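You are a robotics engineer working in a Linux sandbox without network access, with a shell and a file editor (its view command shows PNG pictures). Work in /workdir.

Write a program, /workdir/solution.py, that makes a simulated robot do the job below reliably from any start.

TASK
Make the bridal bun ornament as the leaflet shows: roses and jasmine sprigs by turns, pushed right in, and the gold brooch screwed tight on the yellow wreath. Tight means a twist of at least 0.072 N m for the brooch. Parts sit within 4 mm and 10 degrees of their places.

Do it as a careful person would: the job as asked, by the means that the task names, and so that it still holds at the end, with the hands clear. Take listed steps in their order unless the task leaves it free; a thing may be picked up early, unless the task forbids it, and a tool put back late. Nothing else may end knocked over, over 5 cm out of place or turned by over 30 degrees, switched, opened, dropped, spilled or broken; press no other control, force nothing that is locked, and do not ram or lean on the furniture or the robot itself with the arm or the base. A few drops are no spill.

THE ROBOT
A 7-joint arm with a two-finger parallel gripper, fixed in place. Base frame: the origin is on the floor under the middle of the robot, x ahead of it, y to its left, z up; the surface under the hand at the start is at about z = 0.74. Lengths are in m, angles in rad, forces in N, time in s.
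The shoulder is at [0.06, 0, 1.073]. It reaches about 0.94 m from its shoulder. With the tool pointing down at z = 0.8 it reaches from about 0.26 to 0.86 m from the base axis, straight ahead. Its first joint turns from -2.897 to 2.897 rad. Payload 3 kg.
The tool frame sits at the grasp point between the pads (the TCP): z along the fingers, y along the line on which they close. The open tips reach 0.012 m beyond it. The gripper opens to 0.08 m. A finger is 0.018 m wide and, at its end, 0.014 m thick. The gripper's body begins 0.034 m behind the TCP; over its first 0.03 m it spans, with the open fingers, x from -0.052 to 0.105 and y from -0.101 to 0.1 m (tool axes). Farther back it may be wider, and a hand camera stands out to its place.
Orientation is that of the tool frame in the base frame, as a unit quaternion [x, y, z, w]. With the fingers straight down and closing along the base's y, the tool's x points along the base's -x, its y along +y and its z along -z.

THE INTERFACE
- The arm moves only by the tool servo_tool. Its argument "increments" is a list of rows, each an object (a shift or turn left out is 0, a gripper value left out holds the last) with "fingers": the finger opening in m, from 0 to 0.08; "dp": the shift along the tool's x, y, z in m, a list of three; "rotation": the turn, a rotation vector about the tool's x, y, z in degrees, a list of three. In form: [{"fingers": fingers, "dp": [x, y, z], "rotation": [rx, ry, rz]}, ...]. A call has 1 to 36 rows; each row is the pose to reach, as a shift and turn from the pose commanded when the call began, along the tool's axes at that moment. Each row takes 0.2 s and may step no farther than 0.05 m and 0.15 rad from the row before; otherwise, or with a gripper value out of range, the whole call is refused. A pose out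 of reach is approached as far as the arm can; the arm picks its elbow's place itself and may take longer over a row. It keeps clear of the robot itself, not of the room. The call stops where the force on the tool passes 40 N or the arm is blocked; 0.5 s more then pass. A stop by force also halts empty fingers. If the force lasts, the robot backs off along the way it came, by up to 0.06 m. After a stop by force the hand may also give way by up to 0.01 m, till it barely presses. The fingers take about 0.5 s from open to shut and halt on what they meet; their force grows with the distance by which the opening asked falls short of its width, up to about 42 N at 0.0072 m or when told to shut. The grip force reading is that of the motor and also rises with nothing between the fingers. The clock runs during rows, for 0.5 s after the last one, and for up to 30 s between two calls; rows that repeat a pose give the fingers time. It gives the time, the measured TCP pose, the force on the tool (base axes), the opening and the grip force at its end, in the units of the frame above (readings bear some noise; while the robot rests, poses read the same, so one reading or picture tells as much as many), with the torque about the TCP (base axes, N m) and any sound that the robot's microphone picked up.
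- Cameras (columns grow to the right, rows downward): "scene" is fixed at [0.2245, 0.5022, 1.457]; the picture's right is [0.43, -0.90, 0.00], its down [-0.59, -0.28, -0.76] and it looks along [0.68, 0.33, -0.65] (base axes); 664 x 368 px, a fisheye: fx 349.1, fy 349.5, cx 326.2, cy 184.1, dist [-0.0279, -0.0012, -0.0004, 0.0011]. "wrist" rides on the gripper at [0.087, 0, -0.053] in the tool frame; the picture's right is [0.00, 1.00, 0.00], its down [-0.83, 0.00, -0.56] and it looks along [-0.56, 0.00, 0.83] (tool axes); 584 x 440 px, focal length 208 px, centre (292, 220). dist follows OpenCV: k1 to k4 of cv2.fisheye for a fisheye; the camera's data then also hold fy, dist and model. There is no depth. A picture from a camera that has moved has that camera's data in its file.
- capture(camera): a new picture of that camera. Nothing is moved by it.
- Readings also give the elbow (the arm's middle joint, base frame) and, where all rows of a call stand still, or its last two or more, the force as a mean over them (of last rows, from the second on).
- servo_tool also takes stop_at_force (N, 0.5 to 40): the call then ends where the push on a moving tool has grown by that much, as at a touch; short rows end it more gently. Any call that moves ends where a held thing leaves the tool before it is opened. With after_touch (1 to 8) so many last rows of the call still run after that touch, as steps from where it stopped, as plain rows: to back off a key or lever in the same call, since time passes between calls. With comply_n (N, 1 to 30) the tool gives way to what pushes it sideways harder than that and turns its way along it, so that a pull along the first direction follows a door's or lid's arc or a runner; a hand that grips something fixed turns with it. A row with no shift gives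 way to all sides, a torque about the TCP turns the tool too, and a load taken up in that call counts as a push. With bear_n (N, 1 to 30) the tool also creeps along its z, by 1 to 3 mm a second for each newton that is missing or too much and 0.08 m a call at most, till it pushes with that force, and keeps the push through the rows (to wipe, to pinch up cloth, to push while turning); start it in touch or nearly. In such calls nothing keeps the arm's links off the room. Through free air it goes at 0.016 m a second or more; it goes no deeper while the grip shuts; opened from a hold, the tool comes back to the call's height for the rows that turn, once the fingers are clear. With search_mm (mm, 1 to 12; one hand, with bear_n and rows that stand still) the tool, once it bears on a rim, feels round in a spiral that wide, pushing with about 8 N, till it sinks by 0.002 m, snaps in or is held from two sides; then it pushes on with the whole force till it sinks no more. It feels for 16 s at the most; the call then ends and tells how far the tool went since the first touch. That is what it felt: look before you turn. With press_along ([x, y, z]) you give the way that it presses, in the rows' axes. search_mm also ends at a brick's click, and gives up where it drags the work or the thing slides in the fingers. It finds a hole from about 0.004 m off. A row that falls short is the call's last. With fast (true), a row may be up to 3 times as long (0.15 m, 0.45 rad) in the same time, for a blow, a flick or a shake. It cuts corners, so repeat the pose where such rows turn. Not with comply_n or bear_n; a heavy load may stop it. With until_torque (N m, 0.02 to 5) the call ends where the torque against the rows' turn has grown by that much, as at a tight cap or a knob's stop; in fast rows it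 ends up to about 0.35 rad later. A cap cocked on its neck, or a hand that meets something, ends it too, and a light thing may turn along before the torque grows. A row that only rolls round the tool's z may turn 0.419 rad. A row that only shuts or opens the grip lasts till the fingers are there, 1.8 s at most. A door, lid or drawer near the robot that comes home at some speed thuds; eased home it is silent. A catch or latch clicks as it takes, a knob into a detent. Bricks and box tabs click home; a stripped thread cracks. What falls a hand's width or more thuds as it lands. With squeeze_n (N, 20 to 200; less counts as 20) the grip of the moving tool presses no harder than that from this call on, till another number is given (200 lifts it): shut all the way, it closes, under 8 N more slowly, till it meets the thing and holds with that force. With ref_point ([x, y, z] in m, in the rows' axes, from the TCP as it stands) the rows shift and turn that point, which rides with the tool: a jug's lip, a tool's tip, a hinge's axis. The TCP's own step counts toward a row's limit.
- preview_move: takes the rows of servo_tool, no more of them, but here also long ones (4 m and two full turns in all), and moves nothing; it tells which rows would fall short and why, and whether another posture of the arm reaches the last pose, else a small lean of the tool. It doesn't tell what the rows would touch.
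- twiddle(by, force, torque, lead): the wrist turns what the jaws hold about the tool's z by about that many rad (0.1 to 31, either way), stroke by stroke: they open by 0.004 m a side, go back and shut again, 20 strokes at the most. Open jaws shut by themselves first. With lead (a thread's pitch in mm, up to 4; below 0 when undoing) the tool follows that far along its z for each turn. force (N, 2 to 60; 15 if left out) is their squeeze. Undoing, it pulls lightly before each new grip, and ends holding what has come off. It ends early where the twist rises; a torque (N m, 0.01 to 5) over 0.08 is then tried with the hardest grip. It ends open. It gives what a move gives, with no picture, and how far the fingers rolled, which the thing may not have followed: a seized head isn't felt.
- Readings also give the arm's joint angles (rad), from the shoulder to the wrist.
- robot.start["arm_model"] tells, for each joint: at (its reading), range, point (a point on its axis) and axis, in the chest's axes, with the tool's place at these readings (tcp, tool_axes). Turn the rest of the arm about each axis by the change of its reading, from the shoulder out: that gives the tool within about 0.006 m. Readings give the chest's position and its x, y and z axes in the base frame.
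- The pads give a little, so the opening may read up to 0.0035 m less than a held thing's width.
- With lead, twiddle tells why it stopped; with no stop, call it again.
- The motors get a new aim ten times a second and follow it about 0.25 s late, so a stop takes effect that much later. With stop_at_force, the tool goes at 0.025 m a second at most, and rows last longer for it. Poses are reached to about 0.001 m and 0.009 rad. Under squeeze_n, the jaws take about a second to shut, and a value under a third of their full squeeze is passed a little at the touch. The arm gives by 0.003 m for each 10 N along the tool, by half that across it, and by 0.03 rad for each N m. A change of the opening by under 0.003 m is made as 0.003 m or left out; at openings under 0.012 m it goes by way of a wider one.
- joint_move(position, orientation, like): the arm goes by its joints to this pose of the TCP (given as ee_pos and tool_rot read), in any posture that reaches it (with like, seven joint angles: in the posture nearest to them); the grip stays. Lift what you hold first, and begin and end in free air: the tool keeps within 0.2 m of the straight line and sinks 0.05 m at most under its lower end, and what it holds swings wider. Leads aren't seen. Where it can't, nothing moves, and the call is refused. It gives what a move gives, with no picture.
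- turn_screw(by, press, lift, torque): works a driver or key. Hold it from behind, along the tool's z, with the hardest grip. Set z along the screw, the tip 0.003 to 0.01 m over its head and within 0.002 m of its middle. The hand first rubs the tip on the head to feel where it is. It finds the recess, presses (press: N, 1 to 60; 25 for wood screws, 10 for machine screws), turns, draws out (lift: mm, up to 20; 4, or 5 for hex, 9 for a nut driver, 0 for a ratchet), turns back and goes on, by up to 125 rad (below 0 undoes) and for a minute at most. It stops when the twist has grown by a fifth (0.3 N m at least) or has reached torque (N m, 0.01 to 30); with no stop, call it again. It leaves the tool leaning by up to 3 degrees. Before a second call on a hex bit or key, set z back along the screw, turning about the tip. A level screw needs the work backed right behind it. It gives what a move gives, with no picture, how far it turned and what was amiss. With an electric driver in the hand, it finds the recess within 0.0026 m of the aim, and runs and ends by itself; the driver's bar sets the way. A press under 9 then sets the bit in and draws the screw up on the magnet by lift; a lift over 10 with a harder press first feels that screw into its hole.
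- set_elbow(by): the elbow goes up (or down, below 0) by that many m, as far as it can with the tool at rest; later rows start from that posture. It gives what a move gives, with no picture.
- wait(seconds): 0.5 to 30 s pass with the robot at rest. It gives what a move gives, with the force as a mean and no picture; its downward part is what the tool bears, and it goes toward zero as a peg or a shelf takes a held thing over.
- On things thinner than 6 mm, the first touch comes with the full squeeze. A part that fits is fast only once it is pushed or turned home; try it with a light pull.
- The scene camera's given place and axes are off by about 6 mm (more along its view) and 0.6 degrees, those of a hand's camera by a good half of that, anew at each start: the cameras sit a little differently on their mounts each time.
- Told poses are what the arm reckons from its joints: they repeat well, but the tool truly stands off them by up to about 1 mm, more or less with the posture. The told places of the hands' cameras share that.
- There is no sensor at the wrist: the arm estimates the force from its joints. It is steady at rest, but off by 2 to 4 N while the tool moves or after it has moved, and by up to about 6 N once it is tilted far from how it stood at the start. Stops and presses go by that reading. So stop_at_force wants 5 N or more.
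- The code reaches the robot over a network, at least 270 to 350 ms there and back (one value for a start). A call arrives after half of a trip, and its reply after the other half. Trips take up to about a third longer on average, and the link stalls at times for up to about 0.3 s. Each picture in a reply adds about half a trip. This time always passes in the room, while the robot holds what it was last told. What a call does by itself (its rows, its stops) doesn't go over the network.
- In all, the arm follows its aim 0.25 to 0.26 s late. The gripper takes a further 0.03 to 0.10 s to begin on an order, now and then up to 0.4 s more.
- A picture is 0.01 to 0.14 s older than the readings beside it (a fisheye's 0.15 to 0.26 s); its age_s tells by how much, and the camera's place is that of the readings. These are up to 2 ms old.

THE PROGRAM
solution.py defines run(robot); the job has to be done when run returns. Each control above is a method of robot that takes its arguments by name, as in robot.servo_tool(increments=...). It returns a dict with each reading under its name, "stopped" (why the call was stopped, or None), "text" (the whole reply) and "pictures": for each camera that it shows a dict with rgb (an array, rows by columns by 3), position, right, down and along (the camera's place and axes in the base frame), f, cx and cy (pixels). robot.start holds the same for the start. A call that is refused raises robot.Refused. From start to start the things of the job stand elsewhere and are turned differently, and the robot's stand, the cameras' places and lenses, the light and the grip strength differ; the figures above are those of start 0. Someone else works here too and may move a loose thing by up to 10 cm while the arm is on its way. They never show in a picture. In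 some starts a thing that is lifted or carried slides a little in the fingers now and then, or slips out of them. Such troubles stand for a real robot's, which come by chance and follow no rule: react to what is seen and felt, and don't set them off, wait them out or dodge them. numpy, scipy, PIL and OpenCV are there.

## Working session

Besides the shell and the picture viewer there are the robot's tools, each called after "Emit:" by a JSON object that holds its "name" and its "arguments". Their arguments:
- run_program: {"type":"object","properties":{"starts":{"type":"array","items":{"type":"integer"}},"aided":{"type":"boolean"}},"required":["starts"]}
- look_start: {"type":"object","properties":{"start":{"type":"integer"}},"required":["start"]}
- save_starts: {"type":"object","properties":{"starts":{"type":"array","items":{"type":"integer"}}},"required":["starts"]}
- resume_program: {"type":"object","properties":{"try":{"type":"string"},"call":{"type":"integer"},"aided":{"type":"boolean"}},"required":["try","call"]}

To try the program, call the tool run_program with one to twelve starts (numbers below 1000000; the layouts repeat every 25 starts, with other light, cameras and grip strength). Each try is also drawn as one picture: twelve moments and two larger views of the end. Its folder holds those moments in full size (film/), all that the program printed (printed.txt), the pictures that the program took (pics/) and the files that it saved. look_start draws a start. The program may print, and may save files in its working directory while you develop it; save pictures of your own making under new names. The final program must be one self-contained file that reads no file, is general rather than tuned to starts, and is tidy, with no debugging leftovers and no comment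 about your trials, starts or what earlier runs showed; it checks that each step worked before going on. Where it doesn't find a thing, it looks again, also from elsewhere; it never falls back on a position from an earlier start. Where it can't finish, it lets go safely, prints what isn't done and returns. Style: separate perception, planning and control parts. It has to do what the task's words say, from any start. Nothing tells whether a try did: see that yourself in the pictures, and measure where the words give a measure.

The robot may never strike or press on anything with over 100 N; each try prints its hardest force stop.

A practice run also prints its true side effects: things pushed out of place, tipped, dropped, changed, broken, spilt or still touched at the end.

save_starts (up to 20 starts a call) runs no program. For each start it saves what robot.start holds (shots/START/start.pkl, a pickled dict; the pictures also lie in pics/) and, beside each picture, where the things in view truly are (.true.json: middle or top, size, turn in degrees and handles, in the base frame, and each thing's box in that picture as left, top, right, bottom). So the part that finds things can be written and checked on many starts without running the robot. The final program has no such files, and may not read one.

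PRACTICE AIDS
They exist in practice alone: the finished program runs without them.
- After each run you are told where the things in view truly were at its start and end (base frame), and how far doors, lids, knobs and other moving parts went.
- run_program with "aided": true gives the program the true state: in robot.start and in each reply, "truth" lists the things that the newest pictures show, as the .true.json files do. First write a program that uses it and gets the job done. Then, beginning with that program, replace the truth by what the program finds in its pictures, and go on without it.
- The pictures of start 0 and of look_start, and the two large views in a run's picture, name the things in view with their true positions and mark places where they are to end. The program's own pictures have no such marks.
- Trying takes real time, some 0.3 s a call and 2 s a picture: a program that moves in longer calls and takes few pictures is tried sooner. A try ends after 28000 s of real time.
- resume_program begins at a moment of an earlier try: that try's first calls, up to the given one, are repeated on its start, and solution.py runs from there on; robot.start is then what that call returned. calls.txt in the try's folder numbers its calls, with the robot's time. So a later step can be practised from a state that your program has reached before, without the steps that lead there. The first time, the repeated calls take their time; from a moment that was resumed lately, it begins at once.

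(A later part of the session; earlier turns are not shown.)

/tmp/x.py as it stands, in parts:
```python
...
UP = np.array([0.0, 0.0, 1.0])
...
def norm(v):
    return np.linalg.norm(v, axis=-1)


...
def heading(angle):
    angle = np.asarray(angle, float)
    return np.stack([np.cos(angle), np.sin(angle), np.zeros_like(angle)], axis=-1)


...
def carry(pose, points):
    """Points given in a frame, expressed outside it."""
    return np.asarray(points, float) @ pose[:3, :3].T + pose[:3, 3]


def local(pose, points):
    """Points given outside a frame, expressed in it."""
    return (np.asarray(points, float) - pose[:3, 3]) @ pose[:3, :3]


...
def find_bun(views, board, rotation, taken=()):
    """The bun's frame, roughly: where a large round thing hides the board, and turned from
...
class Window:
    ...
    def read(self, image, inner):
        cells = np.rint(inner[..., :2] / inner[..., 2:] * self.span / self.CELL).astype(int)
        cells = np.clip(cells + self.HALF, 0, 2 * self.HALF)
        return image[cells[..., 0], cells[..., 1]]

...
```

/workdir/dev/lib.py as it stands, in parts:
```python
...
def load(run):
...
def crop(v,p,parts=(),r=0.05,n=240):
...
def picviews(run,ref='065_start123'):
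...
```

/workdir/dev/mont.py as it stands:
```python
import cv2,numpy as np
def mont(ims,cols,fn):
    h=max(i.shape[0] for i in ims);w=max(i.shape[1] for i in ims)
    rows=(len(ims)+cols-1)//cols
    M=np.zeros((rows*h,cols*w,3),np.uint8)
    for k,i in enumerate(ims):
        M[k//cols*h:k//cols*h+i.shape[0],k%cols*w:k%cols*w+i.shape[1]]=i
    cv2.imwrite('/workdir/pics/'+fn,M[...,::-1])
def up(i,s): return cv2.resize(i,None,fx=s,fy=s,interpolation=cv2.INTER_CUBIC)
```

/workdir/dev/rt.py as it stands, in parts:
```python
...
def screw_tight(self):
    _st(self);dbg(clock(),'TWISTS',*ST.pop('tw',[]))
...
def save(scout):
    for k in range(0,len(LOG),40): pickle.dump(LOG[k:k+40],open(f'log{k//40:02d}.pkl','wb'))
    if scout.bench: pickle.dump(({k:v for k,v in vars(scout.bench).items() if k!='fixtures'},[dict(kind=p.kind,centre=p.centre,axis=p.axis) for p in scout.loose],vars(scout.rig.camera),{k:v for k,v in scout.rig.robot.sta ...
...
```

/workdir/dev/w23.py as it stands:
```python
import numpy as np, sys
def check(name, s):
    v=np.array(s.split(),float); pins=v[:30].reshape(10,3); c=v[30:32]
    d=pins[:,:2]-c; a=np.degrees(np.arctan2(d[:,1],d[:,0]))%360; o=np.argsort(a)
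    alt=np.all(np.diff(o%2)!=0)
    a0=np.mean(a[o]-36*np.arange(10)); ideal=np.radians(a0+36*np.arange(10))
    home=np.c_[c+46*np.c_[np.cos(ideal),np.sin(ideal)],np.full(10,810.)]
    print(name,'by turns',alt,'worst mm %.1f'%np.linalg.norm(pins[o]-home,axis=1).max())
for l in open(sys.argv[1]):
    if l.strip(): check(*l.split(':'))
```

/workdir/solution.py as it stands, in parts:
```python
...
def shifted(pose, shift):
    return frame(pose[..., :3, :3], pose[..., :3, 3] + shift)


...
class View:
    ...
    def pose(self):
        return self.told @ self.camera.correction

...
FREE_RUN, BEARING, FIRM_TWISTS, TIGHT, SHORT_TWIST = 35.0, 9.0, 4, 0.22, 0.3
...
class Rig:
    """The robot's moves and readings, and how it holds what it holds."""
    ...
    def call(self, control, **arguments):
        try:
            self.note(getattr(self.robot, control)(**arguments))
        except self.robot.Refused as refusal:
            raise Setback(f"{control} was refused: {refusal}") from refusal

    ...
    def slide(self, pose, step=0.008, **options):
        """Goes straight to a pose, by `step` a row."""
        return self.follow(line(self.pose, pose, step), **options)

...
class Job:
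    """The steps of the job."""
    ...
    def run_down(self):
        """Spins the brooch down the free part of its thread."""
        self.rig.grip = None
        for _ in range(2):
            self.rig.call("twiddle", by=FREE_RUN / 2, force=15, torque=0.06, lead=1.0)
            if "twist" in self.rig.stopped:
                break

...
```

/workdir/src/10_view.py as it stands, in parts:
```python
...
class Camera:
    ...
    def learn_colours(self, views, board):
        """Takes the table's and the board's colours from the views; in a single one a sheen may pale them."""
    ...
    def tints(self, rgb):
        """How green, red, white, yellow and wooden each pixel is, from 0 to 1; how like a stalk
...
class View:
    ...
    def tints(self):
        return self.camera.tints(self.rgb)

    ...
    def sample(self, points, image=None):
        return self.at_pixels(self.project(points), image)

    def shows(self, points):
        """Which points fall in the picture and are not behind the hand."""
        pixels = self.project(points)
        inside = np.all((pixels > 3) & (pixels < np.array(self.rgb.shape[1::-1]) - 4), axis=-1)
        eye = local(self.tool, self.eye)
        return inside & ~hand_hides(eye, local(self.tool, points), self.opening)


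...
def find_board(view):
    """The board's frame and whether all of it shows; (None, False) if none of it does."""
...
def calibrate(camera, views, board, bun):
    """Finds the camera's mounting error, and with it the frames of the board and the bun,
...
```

Emit:
{"name": "run_program", "arguments": {"starts": [186,187,188,189,190,191,192,193,194,195,196,197]}}

```text
start 186: the program ran to its end; ended at 1356 s after 545 calls; force stops 0; side effects: none; picture: runs/080_start186/film.png
truly, at the start (base frame, m): rose pin middle [0.588, 0.392, 0.765], turned 141.0 degrees; jasmine sprig middle [0.467, 0.449, 0.78], turned -5.0 degrees; rose pin middle [0.151, 0.626, 0.765], turned 115.0 degrees; jasmine sprig middle [0.282, 0.662, 0.765], turned -94.0 degrees; rose pin middle [0.23, 0.798, 0.765], turned -7.0 degrees; jasmine sprig middle [0.318, 0.749, 0.778], turned -68.0 degrees; rose pin middle [0.434, 0.658, 0.754], turned 87.0 degrees; jasmine sprig middle [0.414, 0.396, 0.78], turned -125.0 degrees; rose pin middle [0.25, 0.46, 0.749], turned 175.0 degrees; jasmine sprig middle [0.413, 0.344, 0.757], turned -27.0 degrees; crown wreath middle [0.177, 0.739, 0.768], turned -45.0 degrees; brooch middle [0.563, 0.354, 0.771], turned 135.0 degrees; bun pad middle [0.379, 0.552, 0.793], turned -45.0 degrees; bun board middle [0.372, 0.544, 0.759], turned -45.0 degrees
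truly, at the end (base frame, m): rose pin middle [0.333, 0.563, 0.81], turned -109.0 degrees; jasmine sprig middle [0.349, 0.587, 0.81], turned -31.0 degrees; rose pin middle [0.375, 0.598, 0.81], turned -169.0 degrees; jasmine sprig middle [0.335, 0.535, 0.81], turned 30.0 degrees; rose pin middle [0.408, 0.516, 0.81], turned 44.0 degrees; jasmine sprig middle [0.403, 0.59, 0.81], turned 112.0 degrees; rose pin middle [0.421, 0.569, 0.81], turned 35.0 degrees; jasmine sprig middle [0.423, 0.54, 0.81], turned -102.0 degrees; rose pin middle [0.353, 0.512, 0.81], turned -64.0 degrees; jasmine sprig middle [0.381, 0.505, 0.81], turned 48.0 degrees; crown wreath middle [0.377, 0.551, 0.821], turned -120.0 degrees; brooch middle [0.378, 0.551, 0.836], turned -50.0 degrees; bun pad middle [0.378, 0.551, 0.793], turned -50.0 degrees; bun board middle [0.372, 0.544, 0.759], turned -45.0 degrees; bun ornament leaflet middle [0.533, 0.744, 0.873], turned -45.0 degrees
Trying again: the rose is not in the fingers.
Trying again: the rose is not in the fingers.
The ornament is finished.

start 187: the program ran to its end; ended at 1387 s after 554 calls; force stops 0; side effects: none; picture: runs/080_start187/film.png
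truly, at the start (base frame, m): rose pin middle [0.316, 0.387, 0.749], turned -87.0 degrees; jasmine sprig middle [0.465, 0.311, 0.765], turned -67.0 degrees; rose pin middle [0.218, 0.768, 0.757], turned -176.0 degrees; jasmine sprig middle [0.366, 0.623, 0.765], turned -139.0 degrees; rose pin middle [0.311, 0.658, 0.765], turned 95.0 degrees; jasmine sprig middle [0.292, 0.744, 0.778], turned 163.0 degrees; rose pin middle [0.418, 0.356, 0.776], turned -44.0 degrees; jasmine sprig middle [0.354, 0.316, 0.766], turned 138.0 degrees; rose pin middle [0.2, 0.557, 0.765], turned -147.0 degrees; jasmine sprig middle [0.575, 0.38, 0.765], turned -97.0 degrees; crown wreath middle [0.213, 0.704, 0.768], turned -45.0 degrees; brooch middle [0.598, 0.318, 0.771], turned 135.0 degrees
truly, at the end (base frame, m): rose pin middle [0.388, 0.476, 0.81], turned 112.0 degrees; jasmine sprig middle [0.416, 0.467, 0.81], turned -77.0 degrees; rose pin middle [0.443, 0.476, 0.81], turned -137.0 degrees; jasmine sprig middle [0.387, 0.551, 0.81], turned -36.0 degrees; rose pin middle [0.414, 0.56, 0.81], turned -142.0 degrees; jasmine sprig middle [0.441, 0.551, 0.81], turned -105.0 degrees; rose pin middle [0.459, 0.529, 0.81], turned -104.0 degrees; jasmine sprig middle [0.459, 0.5, 0.811], turned 148.0 degrees; rose pin middle [0.37, 0.527, 0.81], turned -71.0 degrees; jasmine sprig middle [0.371, 0.498, 0.81], turned 21.0 degrees; crown wreath middle [0.414, 0.513, 0.821], turned -176.0 degrees; brooch middle [0.415, 0.514, 0.836], turned -42.0 degrees; bun pad middle [0.415, 0.514, 0.793], turned -53.0 degrees; bun board middle [0.407, 0.509, 0.759], turned -45.0 degrees; bun ornament leaflet middle [0.624, 0.709, 0.873], turned -42.0 degrees
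The ornament is finished.

start 188: the program ran to its end; ended at 1368 s after 553 calls; force stops 0; side effects: none; picture: runs/080_start188/film.png
truly, at the start (base frame, m): rose pin middle [0.694, 0.274, 0.765], turned -175.0 degrees; jasmine sprig middle [0.535, 0.306, 0.765], turned -162.0 degrees; rose pin middle [0.385, 0.66, 0.765], turned -29.0 degrees; jasmine sprig middle [0.405, 0.609, 0.765], turned -54.0 degrees; rose pin middle [0.577, 0.496, 0.757], turned 95.0 degrees; jasmine sprig middle [0.348, 0.7, 0.765], turned 62.0 degrees; rose pin middle [0.395, 0.387, 0.765], turned -174.0 degrees; jasmine sprig middle [0.416, 0.296, 0.766], turned 73.0 degrees; rose pin middle [0.336, 0.344, 0.749], turned 103.0 degrees; jasmine sprig middle [0.468, 0.208, 0.749], turned 124.0 degrees; crown wreath middle [0.248, 0.668, 0.768], turned -45.0 degrees; brooch middle [0.634, 0.283, 0.771], turned 135.0 degrees; bun pad middle [0.45, 0.481, 0.793], turned -45.0 degrees; bun board middle [0.443, 0.474, 0.759], turned -45.0 degrees
truly, at the end (base frame, m): rose pin middle [0.458, 0.529, 0.81], turned -149.0 degrees; jasmine sprig middle [0.495, 0.463, 0.81], turned 175.0 degrees; rose pin middle [0.476, 0.443, 0.81], turned -145.0 degrees; jasmine sprig middle [0.484, 0.516, 0.811], turned -160.0 degrees; rose pin middle [0.421, 0.449, 0.81], turned 68.0 degrees; jasmine sprig middle [0.448, 0.438, 0.81], turned -113.0 degrees; rose pin middle [0.498, 0.492, 0.81], turned 75.0 degrees; jasmine sprig middle [0.407, 0.474, 0.811], turned 25.0 degrees; rose pin middle [0.411, 0.502, 0.81], turned 176.0 degrees; jasmine sprig middle [0.431, 0.523, 0.811], turned -173.0 degrees; crown wreath middle [0.453, 0.484, 0.821], turned -87.0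 degrees; brooch middle [0.453, 0.483, 0.836], turned -138.0 degrees; bun pad middle [0.453, 0.483, 0.793], turned -61.0 degrees; bun board middle [0.443, 0.474, 0.759], turned -45.0 degrees; bun ornament leaflet middle [0.653, 0.683, 0.873], turned -39.0 degrees
Trying again: the rose is not where it was.
The ornament is finished.

start 189: the program ran to its end; ended at 1725 s after 658 calls; force stops 0; side effects: none; picture: runs/080_start189/film.png
truly, at the start (base frame, m): rose pin middle [0.293, 0.403, 0.764], turned -122.0 degrees; jasmine sprig middle [0.409, 0.497, 0.765], turned -40.0 degrees; rose pin middle [0.333, 0.447, 0.765], turned 147.0 degrees; jasmine sprig middle [0.298, 0.696, 0.765], turned -90.0 degrees; rose pin middle [0.273, 0.851, 0.766], turned 124.0 degrees; jasmine sprig middle [0.227, 0.792, 0.765], turned 139.0 degrees; rose pin middle [0.351, 0.675, 0.778], turned -162.0 degrees; jasmine sprig middle [0.382, 0.332, 0.766], turned -25.0 degrees; rose pin middle [0.146, 0.664, 0.765], turned 132.0 degrees; jasmine sprig middle [0.492, 0.437, 0.765], turned -152.0 degrees; crown wreath middle [0.142, 0.774, 0.768], turned -45.0 degrees; brooch middle [0.528, 0.389, 0.771], turned 135.0 degrees
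truly, at the end (base frame, m): rose pin middle [0.356, 0.635, 0.81], turned -59.0 degrees; jasmine sprig middle [0.328, 0.631, 0.81], turned -111.0 degrees; rose pin middle [0.313, 0.558, 0.81], turned -79.0 degrees; jasmine sprig middle [0.338, 0.544, 0.81], turned -73.0 degrees; rose pin middle [0.367, 0.547, 0.81], turned -127.0 degrees; jasmine sprig middle [0.301, 0.584, 0.81], turned 13.0 degrees; rose pin middle [0.306, 0.612, 0.81], turned -52.0 degrees; jasmine sprig middle [0.381, 0.621, 0.811], turned 48.0 degrees; rose pin middle [0.393, 0.595, 0.81], turned 92.0 degrees; jasmine sprig middle [0.387, 0.567, 0.81], turned 168.0 degrees; crown wreath middle [0.347, 0.589, 0.821], turned -156.0 degrees; brooch middle [0.347, 0.589, 0.836], turned -118.0 degrees; bun pad middle [0.347, 0.589, 0.793], turned -65.0 degrees; bun board middle [0.337, 0.58, 0.759], turned -45.0 degrees; bun ornament leaflet middle [0.515, 0.789, 0.873], turned -49.0 degrees
The ornament is finished.

start 190: the program ran to its end; ended at 1349 s after 551 calls; force stops 0; side effects: none; picture: runs/080_start190/film.png
truly, at the start (base frame, m): rose pin middle [0.453, 0.336, 0.766], turned 121.0 degrees; jasmine sprig middle [0.528, 0.563, 0.765], turned 112.0 degrees; rose pin middle [0.136, 0.755, 0.765], turned 55.0 degrees; jasmine sprig middle [0.377, 0.771, 0.765], turned -110.0 degrees; rose pin middle [0.284, 0.466, 0.753], turned -142.0 degrees; jasmine sprig middle [0.326, 0.834, 0.756], turned 68.0 degrees; rose pin middle [0.405, 0.459, 0.765], turned -103.0 degrees; jasmine sprig middle [0.45, 0.431, 0.78], turned -125.0 degrees; rose pin middle [0.28, 0.443, 0.764], turned -124.0 degrees; jasmine sprig middle [0.491, 0.37, 0.765], turned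 127.0 degrees; crown wreath middle [0.213, 0.774, 0.768], turned -45.0 degrees; brooch middle [0.598, 0.389, 0.771], turned 135.0 degrees
truly, at the end (base frame, m): rose pin middle [0.445, 0.554, 0.81], turned 109.0 degrees; jasmine sprig middle [0.46, 0.578, 0.811], turned 148.0 degrees; rose pin middle [0.459, 0.607, 0.81], turned 74.0 degrees; jasmine sprig middle [0.441, 0.629, 0.811], turned -142.0 degrees; rose pin middle [0.371, 0.601, 0.81], turned -174.0 degrees; jasmine sprig middle [0.373, 0.574, 0.811], turned 175.0 degrees; rose pin middle [0.391, 0.551, 0.81], turned -65.0 degrees; jasmine sprig middle [0.387, 0.626, 0.811], turned -173.0 degrees; rose pin middle [0.413, 0.636, 0.81], turned 152.0 degrees; jasmine sprig middle [0.419, 0.544, 0.81], turned -104.0 degrees; crown wreath middle [0.416, 0.589, 0.821], turned -160.0 degrees; brooch middle [0.416, 0.59, 0.836], turned -99.0 degrees; bun pad middle [0.416, 0.59, 0.793], turned -50.0 degrees; bun board middle [0.407, 0.58, 0.759], turned -45.0 degrees; bun ornament leaflet middle [0.595, 0.781, 0.873], turned -48.0 degrees
The ornament is finished.

start 191: the program ran to its end; ended at 1359 s after 533 calls; force stops 0; side effects: none; picture: runs/080_start191/film.png
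truly, at the start (base frame, m): rose pin middle [0.653, 0.412, 0.765], turned -53.0 degrees; jasmine sprig middle [0.539, 0.408, 0.765], turned 47.0 degrees; rose pin middle [0.55, 0.557, 0.749], turned -36.0 degrees; jasmine sprig middle [0.426, 0.649, 0.757], turned 50.0 degrees; rose pin middle [0.624, 0.52, 0.753], turned 27.0 degrees; jasmine sprig middle [0.419, 0.738, 0.756], turned 169.0 degrees; rose pin middle [0.247, 0.535, 0.765], turned -21.0 degrees; jasmine sprig middle [0.491, 0.267, 0.757], turned -130.0 degrees; rose pin middle [0.234, 0.574, 0.765], turned 136.0 degrees; jasmine sprig middle [0.547, 0.256, 0.765], turned -66.0 degrees; crown wreath middle [0.248, 0.668, 0.768], turned -45.0 degrees; brooch middle [0.634, 0.283, 0.771], turned 135.0 degrees; bun pad middle [0.45, 0.481, 0.793], turned -45.0 degrees; bun board middle [0.443, 0.474, 0.759], turned -45.0 degrees
truly, at the end (base frame, m): rose pin middle [0.405, 0.489, 0.81], turned -175.0 degrees; jasmine sprig middle [0.475, 0.515, 0.811], turned 74.0 degrees; rose pin middle [0.424, 0.438, 0.81], turned 179.0 degrees; jasmine sprig middle [0.452, 0.431, 0.81], turned 26.0 degrees; rose pin middle [0.447, 0.523, 0.81], turned 156.0 degrees; jasmine sprig middle [0.406, 0.461, 0.81], turned 164.0 degrees; rose pin middle [0.493, 0.494, 0.81], turned -13.0 degrees; jasmine sprig middle [0.42, 0.513, 0.81], turned 46.0 degrees; rose pin middle [0.479, 0.441, 0.81], turned -65.0 degrees; jasmine sprig middle [0.494, 0.465, 0.81], turned 149.0 degrees; crown wreath middle [0.45, 0.477, 0.821], turned -75.0 degrees; brooch middle [0.449, 0.477, 0.836], turned -177.0 degrees; bun pad middle [0.449, 0.477, 0.793], turned -51.0 degrees; bun board middle [0.443, 0.474, 0.759], turned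 -45.0 degrees; bun ornament leaflet middle [0.624, 0.677, 0.873], turned -47.0 degrees
Trying again: the rose is not where it was.
The ornament is finished.

start 192: the program ran to its end; ended at 1390 s after 572 calls; force stops 0; side effects: none; picture: runs/080_start192/film.png
truly, at the start (base frame, m): rose pin middle [0.562, 0.488, 0.765], turned -132.0 degrees; jasmine sprig middle [0.345, 0.494, 0.765], turned -82.0 degrees; rose pin middle [0.17, 0.635, 0.778], turned 15.0 degrees; jasmine sprig middle [0.259, 0.764, 0.78], turned 75.0 degrees; rose pin middle [0.113, 0.724, 0.776], turned 1.0 degrees; jasmine sprig middle [0.202, 0.816, 0.765], turned -93.0 degrees; rose pin middle [0.441, 0.406, 0.765], turned 99.0 degrees; jasmine sprig middle [0.293, 0.466, 0.765], turned -178.0 degrees; rose pin middle [-0.033, 0.828, 0.766], turned 32.0 degrees; jasmine sprig middle [0.373, 0.437, 0.765], turned -112.0 degrees; crown wreath middle [0.107, 0.81, 0.768], turned -45.0 degrees; brooch middle [0.492, 0.424, 0.771], turned 135.0 degrees; bun pad middle [0.308, 0.622, 0.793], turned -45.0 degrees; bun board middle [0.301, 0.615, 0.759], turned -45.0 degrees
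truly, at the end (base frame, m): rose pin middle [0.286, 0.582, 0.81], turned 1.0 degrees; jasmine sprig middle [0.314, 0.576, 0.81], turned -70.0 degrees; rose pin middle [0.34, 0.586, 0.81], turned -101.0 degrees; jasmine sprig middle [0.28, 0.657, 0.81], turned 43.0 degrees; rose pin middle [0.306, 0.668, 0.81], turned 124.0 degrees; jasmine sprig middle [0.355, 0.611, 0.81], turned -146.0 degrees; rose pin middle [0.353, 0.639, 0.81], turned 80.0 degrees; jasmine sprig middle [0.268, 0.605, 0.811], turned 29.0 degrees; rose pin middle [0.265, 0.632, 0.81], turned -104.0 degrees; jasmine sprig middle [0.335, 0.661, 0.811], turned -146.0 degrees; crown wreath middle [0.31, 0.621, 0.821], turned 145.0 degrees; brooch middle [0.31, 0.622, 0.836], turned -64.0 degrees; bun pad middle [0.31, 0.622, 0.793], turned -49.0 degrees; bun board middle [0.301, 0.615, 0.759], turned -45.0 degrees; bun ornament leaflet middle [0.485, 0.794, 0.873], turned -38.0 degrees
The ornament is finished.

start 193: the program ran to its end; ended at 1464 s after 584 calls; force stops 0; side effects: none; picture: runs/080_start193/film.png
truly, at the start (base frame, m): rose pin middle [0.338, 0.384, 0.766], turned 141.0 degrees; jasmine sprig middle [0.467, 0.449, 0.78], turned -5.0 degrees; rose pin middle [0.239, 0.812, 0.765], turned -79.0 degrees; jasmine sprig middle [0.404, 0.668, 0.757], turned 78.0 degrees; rose pin middle [0.324, 0.441, 0.765], turned 58.0 degrees; jasmine sprig middle [0.347, 0.706, 0.765], turned -155.0 degrees; rose pin middle [0.276, 0.46, 0.756], turned -113.0 degrees; jasmine sprig middle [0.39, 0.42, 0.765], turned 124.0 degrees; rose pin middle [0.131, 0.809, 0.766], turned -165.0 degrees; jasmine sprig middle [0.499, 0.33, 0.765], turned 87.0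 degrees; crown wreath middle [0.177, 0.739, 0.768], turned -45.0 degrees; brooch middle [0.563, 0.354, 0.771], turned 135.0 degrees
truly, at the end (base frame, m): rose pin middle [0.421, 0.568, 0.81], turned 109.0 degrees; jasmine sprig middle [0.422, 0.539, 0.81], turned 0.0 degrees; rose pin middle [0.376, 0.598, 0.81], turned -116.0 degrees; jasmine sprig middle [0.35, 0.589, 0.81], turned -132.0 degrees; rose pin middle [0.351, 0.514, 0.81], turned -111.0 degrees; jasmine sprig middle [0.333, 0.537, 0.81], turned -66.0 degrees; rose pin middle [0.333, 0.565, 0.81], turned 35.0 degrees; jasmine sprig middle [0.404, 0.59, 0.81], turned 41.0 degrees; rose pin middle [0.406, 0.515, 0.81], turned 70.0 degrees; jasmine sprig middle [0.378, 0.506, 0.811], turned -84.0 degrees; crown wreath middle [0.377, 0.553, 0.821], turned -165.0 degrees; brooch middle [0.377, 0.552, 0.836], turned 173.0 degrees; bun pad middle [0.377, 0.552, 0.793], turned -52.0 degrees; bun board middle [0.372, 0.545, 0.759], turned -45.0 degrees; bun ornament leaflet middle [0.578, 0.752, 0.873], turned -43.0 degrees
Trying again: the rose is not where it was.
Trying again: the jasmine is not in the fingers.
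The ornament is finished.

start 194: the program ran to its end; ended at 1447 s after 574 calls; force stops 0; side effects: none; picture: runs/080_start194/film.png
truly, at the start (base frame, m): rose pin middle [0.544, 0.527, 0.765], turned -5.0 degrees; jasmine sprig middle [0.432, 0.484, 0.78], turned -5.0 degrees; rose pin middle [0.178, 0.706, 0.765], turned 67.0 degrees; jasmine sprig middle [0.265, 0.732, 0.765], turned -168.0 degrees; rose pin middle [0.109, 0.548, 0.753], turned 70.0 degrees; jasmine sprig middle [0.246, 0.786, 0.765], turned -140.0 degrees; rose pin middle [0.238, 0.646, 0.765], turned 31.0 degrees; jasmine sprig middle [0.268, 0.399, 0.766], turned 38.0 degrees; rose pin middle [0.247, 0.495, 0.764], turned -161.0 degrees; jasmine sprig middle [0.387, 0.288, 0.749], turned 8.0 degrees; crown wreath middle [0.142, 0.774, 0.768], turned -45.0 degrees; brooch middle [0.528, 0.389, 0.771], turned 135.0 degrees; bun pad middle [0.344, 0.587, 0.793], turned -45.0 degrees; bun board middle [0.337, 0.58, 0.759], turned -45.0 degrees
truly, at the end (base frame, m): rose pin middle [0.373, 0.551, 0.81], turned -29.0 degrees; jasmine sprig middle [0.311, 0.619, 0.81], turned -21.0 degrees; rose pin middle [0.384, 0.604, 0.81], turned 76.0 degrees; jasmine sprig middle [0.386, 0.576, 0.811], turned -174.0 degrees; rose pin middle [0.319, 0.544, 0.81], turned -30.0 degrees; jasmine sprig middle [0.364, 0.624, 0.811], turned -112.0 degrees; rose pin middle [0.296, 0.594, 0.81], turned -74.0 degrees; jasmine sprig middle [0.301, 0.566, 0.811], turned 119.0 degrees; rose pin middle [0.336, 0.631, 0.81], turned -110.0 degrees; jasmine sprig middle [0.347, 0.539, 0.81], turned 144.0 degrees; crown wreath middle [0.342, 0.584, 0.821], turned -141.0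 degrees; brooch middle [0.342, 0.585, 0.836], turned -148.0 degrees; bun pad middle [0.342, 0.585, 0.793], turned -47.0 degrees; bun board middle [0.337, 0.58, 0.759], turned -45.0 degrees; bun ornament leaflet middle [0.54, 0.759, 0.873], turned -42.0 degrees
Trying again: the rose has moved.
Trying again: the rose is not where it was.
Trying again: the rose is not in the fingers.
The ornament is finished.

start 195: the program ran to its end; ended at 1528 s after 626 calls; force stops 0; side effects: none; picture: runs/080_start195/film.png
truly, at the start (base frame, m): rose pin middle [0.719, 0.508, 0.753], turned -133.0 degrees; jasmine sprig middle [0.542, 0.466, 0.765], turned -135.0 degrees; rose pin middle [0.543, 0.681, 0.763], turned -3.0 degrees; jasmine sprig middle [0.385, 0.677, 0.765], turned 46.0 degrees; rose pin middle [0.561, 0.505, 0.765], turned -50.0 degrees; jasmine sprig middle [0.346, 0.779, 0.765], turned 12.0 degrees; rose pin middle [0.376, 0.471, 0.765], turned -138.0 degrees; jasmine sprig middle [0.452, 0.337, 0.766], turned -90.0 degrees; rose pin middle [0.233, 0.597, 0.765], turned 177.0 degrees; jasmine sprig middle [0.516, 0.33, 0.765], turned 150.0 degrees; crown wreath middle [0.248, 0.739, 0.768], turned -45.0 degrees; brooch middle [0.634, 0.354, 0.771], turned 135.0 degrees
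truly, at the end (base frame, m): rose pin middle [0.442, 0.598, 0.81], turned -31.0 degrees; jasmine sprig middle [0.471, 0.593, 0.811], turned 98.0 degrees; rose pin middle [0.482, 0.519, 0.81], turned -10.0 degrees; jasmine sprig middle [0.495, 0.544, 0.811], turned 153.0 degrees; rose pin middle [0.491, 0.573, 0.81], turned 86.0 degrees; jasmine sprig middle [0.457, 0.506, 0.81], turned -94.0 degrees; rose pin middle [0.428, 0.511, 0.81], turned -59.0 degrees; jasmine sprig middle [0.417, 0.585, 0.811], turned 5.0 degrees; rose pin middle [0.404, 0.559, 0.81], turned -67.0 degrees; jasmine sprig middle [0.408, 0.532, 0.81], turned -3.0 degrees; crown wreath middle [0.449, 0.551, 0.821], turned -134.0 degrees; brooch middle [0.449, 0.552, 0.836], turned 177.0 degrees; bun pad middle [0.449, 0.552, 0.793], turned -45.0 degrees; bun board middle [0.443, 0.545, 0.759], turned -45.0 degrees; bun ornament leaflet middle [0.624, 0.766, 0.873], turned -45.0 degrees
Trying again: the jasmine is not where it was.
Trying again: the jasmine has moved.
Trying again: the jasmine is not in the fingers.
The ornament is finished.

start 196: the program ran to its end; ended at 1733 s after 698 calls; force stops 0; side effects: none; picture: runs/080_start196/film.png
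truly, at the start (base frame, m): rose pin middle [0.661, 0.348, 0.765], turned -71.0 degrees; jasmine sprig middle [0.503, 0.371, 0.765], turned 139.0 degrees; rose pin middle [0.294, 0.476, 0.765], turned 130.0 degrees; jasmine sprig middle [0.39, 0.753, 0.764], turned -29.0 degrees; rose pin middle [0.293, 0.417, 0.764], turned -55.0 degrees; jasmine sprig middle [0.364, 0.773, 0.752], turned -132.0 degrees; rose pin middle [0.557, 0.501, 0.765], turned 115.0 degrees; jasmine sprig middle [0.379, 0.329, 0.766], turned 132.0 degrees; rose pin middle [0.115, 0.611, 0.764], turned 173.0 degrees; jasmine sprig middle [0.558, 0.345, 0.765], turned -9.0 degrees; crown wreath middle [0.213, 0.704, 0.768], turned -45.0 degrees; brooch middle [0.598, 0.318, 0.771], turned 135.0 degrees
truly, at the end (base frame, m): rose pin middle [0.392, 0.475, 0.81], turned -28.0 degrees; jasmine sprig middle [0.437, 0.556, 0.81], turned 56.0 degrees; rose pin middle [0.456, 0.535, 0.81], turned 82.0 degrees; jasmine sprig middle [0.372, 0.497, 0.81], turned -86.0 degrees; rose pin middle [0.445, 0.482, 0.81], turned 47.0 degrees; jasmine sprig middle [0.419, 0.47, 0.81], turned 80.0 degrees; rose pin middle [0.369, 0.525, 0.81], turned -38.0 degrees; jasmine sprig middle [0.383, 0.55, 0.81], turned -5.0 degrees; rose pin middle [0.408, 0.562, 0.81], turned 61.0 degrees; jasmine sprig middle [0.459, 0.507, 0.81], turned 150.0 degrees; crown wreath middle [0.414, 0.516, 0.821], turned -92.0 degrees; brooch middle [0.414, 0.516, 0.836], turned -96.0 degrees; bun pad middle [0.414, 0.516, 0.793], turned -47.0 degrees; bun board middle [0.407, 0.509, 0.759], turned -45.0 degrees; bun ornament leaflet middle [0.622, 0.696, 0.873], turned -43.0 degrees
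Trying again: the jasmine is not in the fingers.
Trying again: the jasmine is not where it was.
The ornament is finished.

start 197: the program ran to its end; ended at 1400 s after 569 calls; force stops 0; side effects: none; picture: runs/080_start197/film.png
truly, at the start (base frame, m): rose pin middle [0.504, 0.44, 0.765], turned -16.0 degrees; jasmine sprig middle [0.563, 0.479, 0.78], turned 52.0 degrees; rose pin middle [0.417, 0.744, 0.765], turned -59.0 degrees; jasmine sprig middle [0.453, 0.698, 0.765], turned 34.0 degrees; rose pin middle [0.322, 0.576, 0.757], turned -35.0 degrees; jasmine sprig middle [0.378, 0.78, 0.765], turned 29.0 degrees; rose pin middle [0.733, 0.405, 0.765], turned 33.0 degrees; jasmine sprig middle [0.44, 0.404, 0.766], turned 71.0 degrees; rose pin middle [0.26, 0.68, 0.765], turned 132.0 degrees; jasmine sprig middle [0.591, 0.41, 0.78], turned -45.0 degrees; crown wreath middle [0.284, 0.774, 0.768], turned -45.0 degrees; brooch middle [0.669, 0.389, 0.771], turned 135.0 degrees; bun pad middle [0.485, 0.587, 0.793], turned -45.0 degrees
truly, at the end (base frame, m): rose pin middle [0.477, 0.633, 0.81], turned 150.0 degrees; jasmine sprig middle [0.49, 0.542, 0.81], turned -160.0 degrees; rose pin middle [0.516, 0.554, 0.81], turned 70.0 degrees; jasmine sprig middle [0.528, 0.579, 0.811], turned -174.0 degrees; rose pin middle [0.525, 0.608, 0.81], turned -10.0 degrees; jasmine sprig middle [0.505, 0.628, 0.811], turned 135.0 degrees; rose pin middle [0.462, 0.546, 0.81], turned -98.0 degrees; jasmine sprig middle [0.442, 0.567, 0.81], turned -85.0 degrees; rose pin middle [0.438, 0.595, 0.81], turned -105.0 degrees; jasmine sprig middle [0.452, 0.621, 0.811], turned -98.0 degrees; crown wreath middle [0.484, 0.587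, 0.821], turned -132.0 degrees; brooch middle [0.483, 0.587, 0.836], turned -103.0 degrees; bun pad middle [0.483, 0.587, 0.793], turned -46.0 degrees; bun board middle [0.478, 0.58, 0.759], turned -45.0 degrees; bun ornament leaflet middle [0.68, 0.754, 0.873], turned -50.0 degrees
Trying again: the jasmine is not where it was.
The ornament is finished.
```

```bash
cd /workdir && cat > /tmp/t080.txt <<'E'
186: 333 563 810 349 587 810 375 598 810 335 535 810 408 516 810 403 590 810 421 569 810 423 540 810 353 512 810 381 505 810 378 551
187: 388 476 810 416 467 810 443 476 810 387 551 810 414 560 810 441 551 810 459 529 810 459 500 811 370 527 810 371 498 810 415 514
188: 458 529 810 495 463 810 476 443 810 484 516 811 421 449 810 448 438 810 498 492 810 407 474 811 411 502 810 431 523 811 453 483
189: 356 635 810 328 631 810 313 558 810 338 544 810 367 547 810 301 584 810 306 612 810 381 621 811 393 595 810 387 567 810 347 589
190: 445 554 810 460 578 811 459 607 810 441 629 811 371 601 810 373 574 811 391 551 810 387 626 811 413 636 810 419 544 810 416 590
191: 405 489 810 475 515 811 424 438 810 452 431 810 447 523 810 406 461 810 493 494 810 420 513 810 479 441 810 494 465 810 449 477
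192: 286 582 810 314 576 810 340 586 810 280 657 810 306 668 810 355 611 810 353 639 810 268 605 811 265 632 810 335 661 811 310 622
193: 421 568 810 422 539 810 376 598 810 350 589 810 351 514 810 333 537 810 333 565 810 404 590 810 406 515 810 378 506 811 377 552
194: 373 551 810 311 619 810 384 604 810 386 576 811 319 544 810 364 624 811 296 594 810 301 566 811 336 631 810 347 539 810 342 585
195: 442 598 810 471 593 811 482 519 810 495 544 811 491 573 810 457 506 810 428 511 810 417 585 811 404 559 810 408 532 810 449 552
196: 392 475 810 437 556 810 456 535 810 372 497 810 445 482 810 419 470 810 369 525 810 383 550 810 408 562 810 459 507 810 414 516
197: 477 633 810 490 542 810 516 554 810 528 579 811 525 608 810 505 628 811 462 546 810 442 567 810 438 595 810 452 621 811 483 587
E
python dev/w23.py /tmp/t080.txt | tr '\n' ';'; echo; for s in 188 189; do awk '/twiddle/{f=1} f{printf "%s:%.1f%s ",$1,$2-p,substr($4,1,2)} {p=$2}' runs/080_start$s/calls.txt; echo; done; grep -h TWISTS runs/0[5-7]*/dbg.txt | cut -d' ' -f4- | tail -40 | tr '\n' '|'
```

```text
186 by turns True worst mm 1.1;187 by turns True worst mm 1.3;188 by turns True worst mm 1.3;189 by turns True worst mm 1.3;190 by turns True worst mm 1.2;191 by turns True worst mm 1.4;192 by turns True worst mm 1.4;193 by turns True worst mm 1.2;194 by turns True worst mm 1.6;195 by turns True worst mm 1.3;196 by turns True worst mm 1.1;197 by turns True worst mm 1.7;
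514:60.5tw 515:70.2tw 516:6.4se 517:1.5se 518:4.2se 519:8.1se 520:1.8se 521:1.3se 522:5.1se 523:1.5se 524:5.9se 525:8.1se 526:1.9se 527:1.5se 528:5.5se 529:1.5se 530:9.3se 531:1.8se 532:1.3se 533:4.6se 534:1.5se 535:8.9se 536:1.9se 537:1.3se 538:4.5se 539:1.5se 540:8.5se 541:2.1se 542:1.9se 543:1.8se 544:2.0se 545:1.9se 546:1.3se 547:2.0se 548:1.7se 549:0.4ca 550:2.1se 551:0.5ca 552:4.0se 553:0.3ca 
622:62.7tw 623:72.4tw 624:6.3se 625:1.4se 626:2.4se 627:8.1se 628:1.9se 629:1.3se 630:4.6se 631:1.5se 632:8.8se 633:6.3se 634:1.8se 635:1.1se 636:5.8se 637:1.4se 638:8.5se 639:1.9se 640:1.2se 641:4.6se 642:1.3se 643:1.9se 644:2.5se 645:7.5se 646:1.9se 647:1.8se 648:2.0se 649:1.9se 650:1.9se 651:1.2se 652:1.9se 653:1.7se 654:0.4ca 655:2.1se 656:0.4ca 657:3.6se 658:0.4ca 
inf 0.18 inf inf 0.07 inf 1.56 0.01 0.02 0.04 0.02|inf inf 1.80 inf inf inf inf 1.47 0.04 0.01 0.03 0.02|inf inf inf 1.51 0.03 0.02 0.03 0.02|inf inf inf 0.08 inf 1.47 0.16 0.02 0.02 0.02|inf inf 0.07 inf inf 0.13 1.62 0.02 0.01 0.06 0.02|inf inf inf inf 1.58 0.03 0.02 0.02 0.02|inf inf inf inf 1.54 0.03 0.03 0.02 0.02|inf inf inf inf 1.46 0.01 0.01 0.05 0.03|inf 0.17 1.71 0.04 inf 0.65 inf 0.09 0.06 0.02 0.03|inf inf 1.92 inf inf inf 1.66 0.05 0.02 0.03 0.02|inf 0.17 inf 0.21 inf inf 1.43 0.73 inf 1.34 inf 0.17 0.17 0.02 0.01|inf 0.15 inf inf inf inf inf 0.08 inf 1.46 0.02 0.02 0.03 0.03|inf inf inf inf 1.55 0.05 0.24 0.07 0.02|1.80 inf 0.21 inf inf 0.12 inf inf inf 1.50 0.01 0.01 0.02 0.02|inf inf inf inf 1.57 0.04 0.02 0.02 0.02|0.71 inf inf 0.42 inf inf 0.63 inf inf 0.47 1.19 0.03 0.01 0.03 0.01|inf inf inf inf inf 1.67 0.03 0.02 0.01 0.04|inf inf 0.23 inf 1.29 0.03 0.01 0.02 0.02|0.91 inf inf inf 0.69 0.73 inf 0.90 0.03 0.07 0.07 0.02|inf inf inf inf inf 0.31 1.30 0.04 0.02 0.00 0.02|inf inf inf inf 0.79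 0.67 0.07 0.03 0.03 0.04|inf inf inf 0.12 inf 1.44 0.04 0.05 0.02 0.02|inf inf 1.06 0.61 inf inf 0.22 inf 1.36 0.02 0.02 0.02 0.03|inf inf inf inf inf 1.60 0.01 0.01 0.02 0.02|inf inf 0.21 inf inf inf 1.75 0.03 0.01 0.02 0.02|0.99 inf inf inf inf 1.53 0.02 0.03 0.02 0.04|inf inf 1.04 inf 1.28 inf 0.95 0.04 0.03 0.03 0.03|inf inf inf inf 1.79 inf inf 1.53 0.04 0.03 0.03 0.10|inf inf 0.02 inf 0.06 inf 1.44 0.04 0.02 0.04 0.04|inf inf inf inf 1.58 0.14 0.01 0.02 0.02|inf inf inf inf 1.70 inf inf 1.54 0.12 0.11 0.01 0.01|inf inf 0.74 inf inf 1.55 0.02 0.03 0.02 0.02|0.61 inf inf inf 0.07 inf 0.87 inf 1.09 0.01 0.03 0.05 0.02|inf inf 0.38 inf inf 1.50 0.02 0.01 0.01 0.01|inf 1.35 inf 0.84 inf 1.54 inf 1.03 0.02 0.02 0.01 0.03|inf inf 0.71 inf 0.19 0.71 inf 1.76 0.01 0.02 0.02 0.02|inf 0.56 0.80 1.11 inf inf inf 0.14 1.43 0.06 0.03 0.01 0.01|inf inf 0.63 inf inf 1.86 0.02 0.02 0.02 0.02|
```

```bash
cd /workdir && cat > dev/w32.py <<'E'
exec(open('/workdir/dev/lib.py').read())
for run in sys.argv[1:]:
    V,m=picviews(run)
    for k in range(4):
        board,whole=find_board(V[k])
        if whole: break
    views=V[k:k+9];m.learn_colours(views,board)
    board,bun=calibrate(m,views,board,find_bun(views,board,board[:3,:3]))
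    a=np.radians(np.arange(0,360,1.));out=[]
    for n,v in enumerate(V):
        e=local(bun,v.eye)
        if n<len(V)-40 or v.opening and not (0.17<e[2]<0.5 and norm(e[:2])<0.2): continue
        P=carry(bun,heading(a)*0.0525+UP*0.077)
        if not v.shows(P).all(): continue
        r=v.sample(P,v.tints['red']);z=np.sum(r*np.exp(5j*a));out.append('%d:%.0f'%(n-len(V),np.degrees(np.angle(z))/5))
    print(run,*out)
E
OMP_NUM_THREADS=1 python dev/w32.py 080_start189 080_start188 078_start179 078_start185 078_start174
```

```text
080_start189 -36:0 -35:0 -32:0 -31:0 -24:1 -23:-0 -20:0 -19:0 -15:0 -14:-0 -13:-0 -11:-0 -10:0 -6:-0 -5:-0 -4:0 -3:-20 -2:-20 -1:-20
080_start188 -36:1 -35:0 -32:0 -31:1 -24:0 -23:1 -19:0 -15:1 -14:-1 -13:0 -11:1 -10:-1 -6:-0 -5:1 -4:1 -3:-15 -2:-16 -1:-15
078_start179 -36:1 -35:1 -32:1 -31:1 -24:-0 -23:1 -20:1 -19:-0 -15:-0 -14:1 -13:0 -11:-0 -10:1 -6:1 -5:0 -4:1 -3:-12 -2:-11 -1:-13
078_start185 -36:-0 -35:-0 -32:-0 -31:-0 -24:0 -23:-0 -19:-1 -15:-0 -14:0 -13:-0 -11:-0 -10:1 -6:0 -5:0 -4:-0 -3:-9 -2:-9 -1:-8
078_start174 -37:-1 -36:0 -33:0 -32:-0 -28:-0 -27:1 -26:0 -24:0 -23:-0 -19:-0 -18:0 -17:0 -16:2 -14:-1 -11:0 -6:-0 -5:0 -4:-0 -3:-8 -2:-9 -1:-9
```

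```bash
cd /workdir && cat > dev/s34.py <<'E'
exec(open('/workdir/dev/rt.py').read())
def yaw(rig):
    t=[t for t in rig.robot.capture(camera='wrist')['truth']]
    g=lambda n:([(x['yaw'],round(x['centre'][2]*1000,1)) for x in t if n in x['name']] or ['-'])[0]
    return f"pad {g('pad')} brooch {g('brooch')}"
_t2=Rig.twist
def twist(self):
    t0=self.reply['wrist_torque'][2];r=_t2(self)
    print('tw %.2f'%r,'T',t0,self.reply['wrist_torque'][2],'Fz',self.force[2],'z %.1f'%(self.pose[2,3]*1000),yaw(self),file=OUT,flush=True);return r
Rig.twist=twist
OUT=open('res.txt','w')
def run(robot):
    w=pickle.load(open('/workdir/runs/077_start173/world.pkl','rb'))
    for k,v in w[3].items(): robot.start.setdefault(k,v)
    j=Job(robot)
    j.run_down();print('down',yaw(j.rig),file=OUT)
    j.screw_tight()
    j.rig.slide(shifted(j.rig.pose,0.05*UP))
E
echo "exec(open('/workdir/dev/s34.py').read())" > solution.py
```

```text
(no output)
```

Emit:
{"name": "resume_program", "arguments": {"try": "080_start189", "call": 621, "aided": true}}

```text
start 189: the program ran to its end; ended at 1731 s after 44 calls; force stops 0; side effects: none; picture: runs/081_start189/film.png
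truly, at the start (base frame, m): rose pin middle [0.293, 0.403, 0.764], turned -122.0 degrees; jasmine sprig middle [0.409, 0.497, 0.765], turned -40.0 degrees; rose pin middle [0.333, 0.447, 0.765], turned 147.0 degrees; jasmine sprig middle [0.298, 0.696, 0.765], turned -90.0 degrees; rose pin middle [0.273, 0.851, 0.766], turned 124.0 degrees; jasmine sprig middle [0.227, 0.792, 0.765], turned 139.0 degrees; rose pin middle [0.351, 0.675, 0.778], turned -162.0 degrees; jasmine sprig middle [0.382, 0.332, 0.766], turned -25.0 degrees; rose pin middle [0.146, 0.664, 0.765], turned 132.0 degrees; jasmine sprig middle [0.492, 0.437, 0.765], turned -152.0 degrees; crown wreath middle [0.142, 0.774, 0.768], turned -45.0 degrees; brooch middle [0.528, 0.389, 0.771], turned 135.0 degrees
truly, at the end (base frame, m): rose pin middle [0.342, 0.632, 0.81], turned -42.0 degrees; jasmine sprig middle [0.316, 0.621, 0.81], turned -96.0 degrees; rose pin middle [0.322, 0.547, 0.81], turned -63.0 degrees; jasmine sprig middle [0.349, 0.541, 0.81], turned -57.0 degrees; rose pin middle [0.376, 0.551, 0.81], turned -112.0 degrees; jasmine sprig middle [0.303, 0.569, 0.81], turned 29.0 degrees; rose pin middle [0.3, 0.597, 0.81], turned -35.0 degrees; jasmine sprig middle [0.37, 0.626, 0.811], turned 63.0 degrees; rose pin middle [0.388, 0.604, 0.81], turned 107.0 degrees; jasmine sprig middle [0.39, 0.576, 0.81], turned -176.0 degrees; crown wreath middle [0.345, 0.586, 0.821], turned -140.0 degrees; brooch middle [0.346, 0.586, 0.836], turned -172.0 degrees; bun pad middle [0.346, 0.586, 0.793], turned -49.0 degrees; bun board middle [0.337, 0.58, 0.759], turned -45.0 degrees; bun ornament leaflet middle [0.515, 0.789, 0.873], turned -49.0 degrees
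```

```bash
cd /workdir && cp sol_v5.py solution.py; cat runs/081_*/res.txt
```

```text
down pad (-53.0, 793.0) brooch (41.0, 837.0)
tw inf T 0.07 0.11 Fz 7.7 z 845.7 pad (-53.0, 793.0) brooch (-79.0, 836.0)
tw inf T 0.11 0.03 Fz 9.1 z 846.3 pad (-53.0, 793.0) brooch (161.0, 836.0)
tw inf T 0.05 0.08 Fz 7.9 z 845.1 pad (-53.0, 793.0) brooch (40.0, 836.0)
tw inf T 0.06 0.11 Fz 11.3 z 845.6 pad (-53.0, 793.0) brooch (-81.0, 835.0)
tw 1.21 T -0.13 0.03 Fz 2.8 z 845.5 pad (-53.0, 793.0) brooch (-158.0, 835.0)
tw 0.32 T 0.03 -0.15 Fz 4.9 z 844.9 pad (-51.0, 793.0) brooch (-172.0, 835.0)
tw 0.03 T -0.15 0.06 Fz 2.9 z 844.7 pad (-50.0, 793.0) brooch (-173.0, 835.0)
tw 0.02 T 0.06 0.05 Fz 1.8 z 844.4 pad (-50.0, 793.0) brooch (-172.0, 835.0)
tw 0.03 T 0.05 0.13 Fz 2.4 z 844.3 pad (-50.0, 793.0) brooch (-172.0, 835.0)
tw 0.05 T 0.13 0.13 Fz 3.4 z 844.4 pad (-49.0, 793.0) brooch (-172.0, 835.0)
```

```bash
cd /workdir && cmp solution.py sol_v5.py && echo "solution is v5"; ls runs | tail -3
cat > dev/s35.py <<'E'
exec(open('/workdir/dev/s34.py').read())
def run(robot):
    w=pickle.load(open('/workdir/runs/077_start173/world.pkl','rb'))
    for k,v in w[3].items(): robot.start.setdefault(k,v)
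    j=Job(robot);rig=j.rig
    print('begin',mm(rig.pose[:3,3]),yaw(rig),file=OUT)
    for _ in range(10):
        rig.call("twiddle", by=FREE_RUN / 10, force=15, torque=0.06, lead=1.0)
        print('down',rig.reply.get('fingers rolled'),mm(rig.pose[:3,3]),rig.force,yaw(rig),rig.stopped[:40],file=OUT,flush=True)
    rig.slide(shifted(j.rig.pose,0.05*UP))
E
echo "exec(open('/workdir/dev/s35.py').read())" > solution.py
```

```text
solution is v5
080_start196
080_start197
081_start189
```

Emit:
{"name": "resume_program", "arguments": {"try": "080_start189", "call": 621, "aided": true}}

```text
start 189: the program ran to its end; ended at 1698 s after 22 calls; force stops 0; side effects: none; picture: runs/082_start189/film.png
truly, at the start (base frame, m): rose pin middle [0.293, 0.403, 0.764], turned -122.0 degrees; jasmine sprig middle [0.409, 0.497, 0.765], turned -40.0 degrees; rose pin middle [0.333, 0.447, 0.765], turned 147.0 degrees; jasmine sprig middle [0.298, 0.696, 0.765], turned -90.0 degrees; rose pin middle [0.273, 0.851, 0.766], turned 124.0 degrees; jasmine sprig middle [0.227, 0.792, 0.765], turned 139.0 degrees; rose pin middle [0.351, 0.675, 0.778], turned -162.0 degrees; jasmine sprig middle [0.382, 0.332, 0.766], turned -25.0 degrees; rose pin middle [0.146, 0.664, 0.765], turned 132.0 degrees; jasmine sprig middle [0.492, 0.437, 0.765], turned -152.0 degrees; crown wreath middle [0.142, 0.774, 0.768], turned -45.0 degrees; brooch middle [0.528, 0.389, 0.771], turned 135.0 degrees
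truly, at the end (base frame, m): rose pin middle [0.343, 0.635, 0.81], turned -47.0 degrees; jasmine sprig middle [0.317, 0.625, 0.81], turned -97.0 degrees; rose pin middle [0.32, 0.55, 0.81], turned -65.0 degrees; jasmine sprig middle [0.348, 0.543, 0.81], turned -59.0 degrees; rose pin middle [0.375, 0.553, 0.81], turned -114.0 degrees; jasmine sprig middle [0.302, 0.573, 0.81], turned 27.0 degrees; rose pin middle [0.3, 0.601, 0.81], turned -40.0 degrees; jasmine sprig middle [0.371, 0.628, 0.811], turned 62.0 degrees; rose pin middle [0.389, 0.606, 0.81], turned 106.0 degrees; jasmine sprig middle [0.389, 0.577, 0.81], turned -178.0 degrees; crown wreath middle [0.346, 0.589, 0.821], turned -141.0 degrees; brooch middle [0.345, 0.589, 0.836], turned -89.0 degrees; bun pad middle [0.345, 0.589, 0.793], turned -51.0 degrees; bun board middle [0.337, 0.58, 0.759], turned -45.0 degrees; bun ornament leaflet middle [0.515, 0.789, 0.873], turned -49.0 degrees
```

```bash
cd /workdir && cp sol_v5.py solution.py; cat $(ls -d runs/*_start189 | tail -1)/res.txt
```

```text
begin [344.5,587.0,849.3] pad (-45.0, 793.0) brooch (116.0, 842.0)
down 3.491 [344.3,588.7,848.9] [ 0.7 -0.8  0.8] pad (-47.0, 793.0) brooch (-85.0, 841.0) 
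down 3.491 [345.4,588.1,848.9] [ 0.9 -1.6  1.8] pad (-46.0, 793.0) brooch (74.0, 841.0) 
down 3.491 [345.7,588.4,848.0] [ 0.8 -1.4  1.6] pad (-47.0, 793.0) brooch (-127.0, 840.0) 
down 3.491 [345.2,588.0,847.4] [-0.3 -1.6  2.4] pad (-47.0, 793.0) brooch (32.0, 839.0) 
down 3.491 [344.7,587.3,846.9] [ 2.7 -1.4  2.2] pad (-47.0, 793.0) brooch (-169.0, 839.0) 
down 3.491 [345.1,588.1,845.7] [0.8 0.6 1.8] pad (-47.0, 793.0) brooch (-9.0, 838.0) 
down 3.491 [345.3,587.8,845.2] [1.2 0.1 2.8] pad (-48.0, 793.0) brooch (151.0, 838.0) 
down 3.491 [345.2,587.8,844.6] [ 1.2 -0.8  1.1] pad (-48.0, 793.0) brooch (-49.0, 837.0) 
down 3.491 [344.9,587.8,844.4] [ 2.  -0.3  0.4] pad (-49.0, 793.0) brooch (112.0, 837.0) 
down 3.491 [345.7,588.7,844.0] [ 1.9 -2.1  1.6] pad (-51.0, 793.0) brooch (-89.0, 836.0) 
```

```bash
cd /workdir && cmp solution.py runs/080_start197/solution.py && cmp solution.py runs/078_start174/solution.py && echo "solution.py is the file tried on 174-197"
python -m py_compile solution.py && echo compiles; rm -rf __pycache__
grep -nE "\bopen\(|exec\(|pickle|truth|dbg|TODO|imwrite|start [0-9]|trial" solution.py; grep -n "print(" solution.py
cat runs/078_*/printed.txt runs/080_*/printed.txt | sort | uniq -c | sort -rn
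echo "tries with a lost grip: $(grep -l 'not in the fingers' runs/078_*/printed.txt runs/080_*/printed.txt | wc -l)"
python - <<'E'
import glob
from PIL import Image, ImageDraw
W=Image.new('RGB',(4*320,3*320))
for k,d in enumerate(sorted(glob.glob('runs/080_start*'))):
    im=Image.open(sorted(glob.glob(d+'/pics/*wrist.png'))[-1]).convert('RGB').crop((292-60,192-60,292+60,192+60)).resize((320,320),Image.LANCZOS).point(lambda v:int(255*(v/255)**0.7))
    ImageDraw.Draw(im).text((4,4),d[-3:],fill=(255,255,0));W.paste(im,((k%4)*320,(k//4)*320))
W.save('/tmp/top_080.png')
E
```

```text
solution.py is the file tried on 174-197
compiles
2600:                print(f"Trying again: {setback}.")
2615:        print(f"Not done: {', '.join(undone)}." if undone else "The ornament is finished.")
     24 The ornament is finished.
     10 Trying again: the jasmine is not in the fingers.
      7 Trying again: the rose is not in the fingers.
      6 Trying again: the jasmine is not where it was.
      4 Trying again: the rose is not where it was.
      2 Trying again: the jasmine has moved.
      1 Trying again: the rose has moved.
      1 Trying again: the rose does not go in.
      1 Trying again: the jasmine does not go in.
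      1 Trying again: the brooch is not in the fingers.
tries with a lost grip: 10
```

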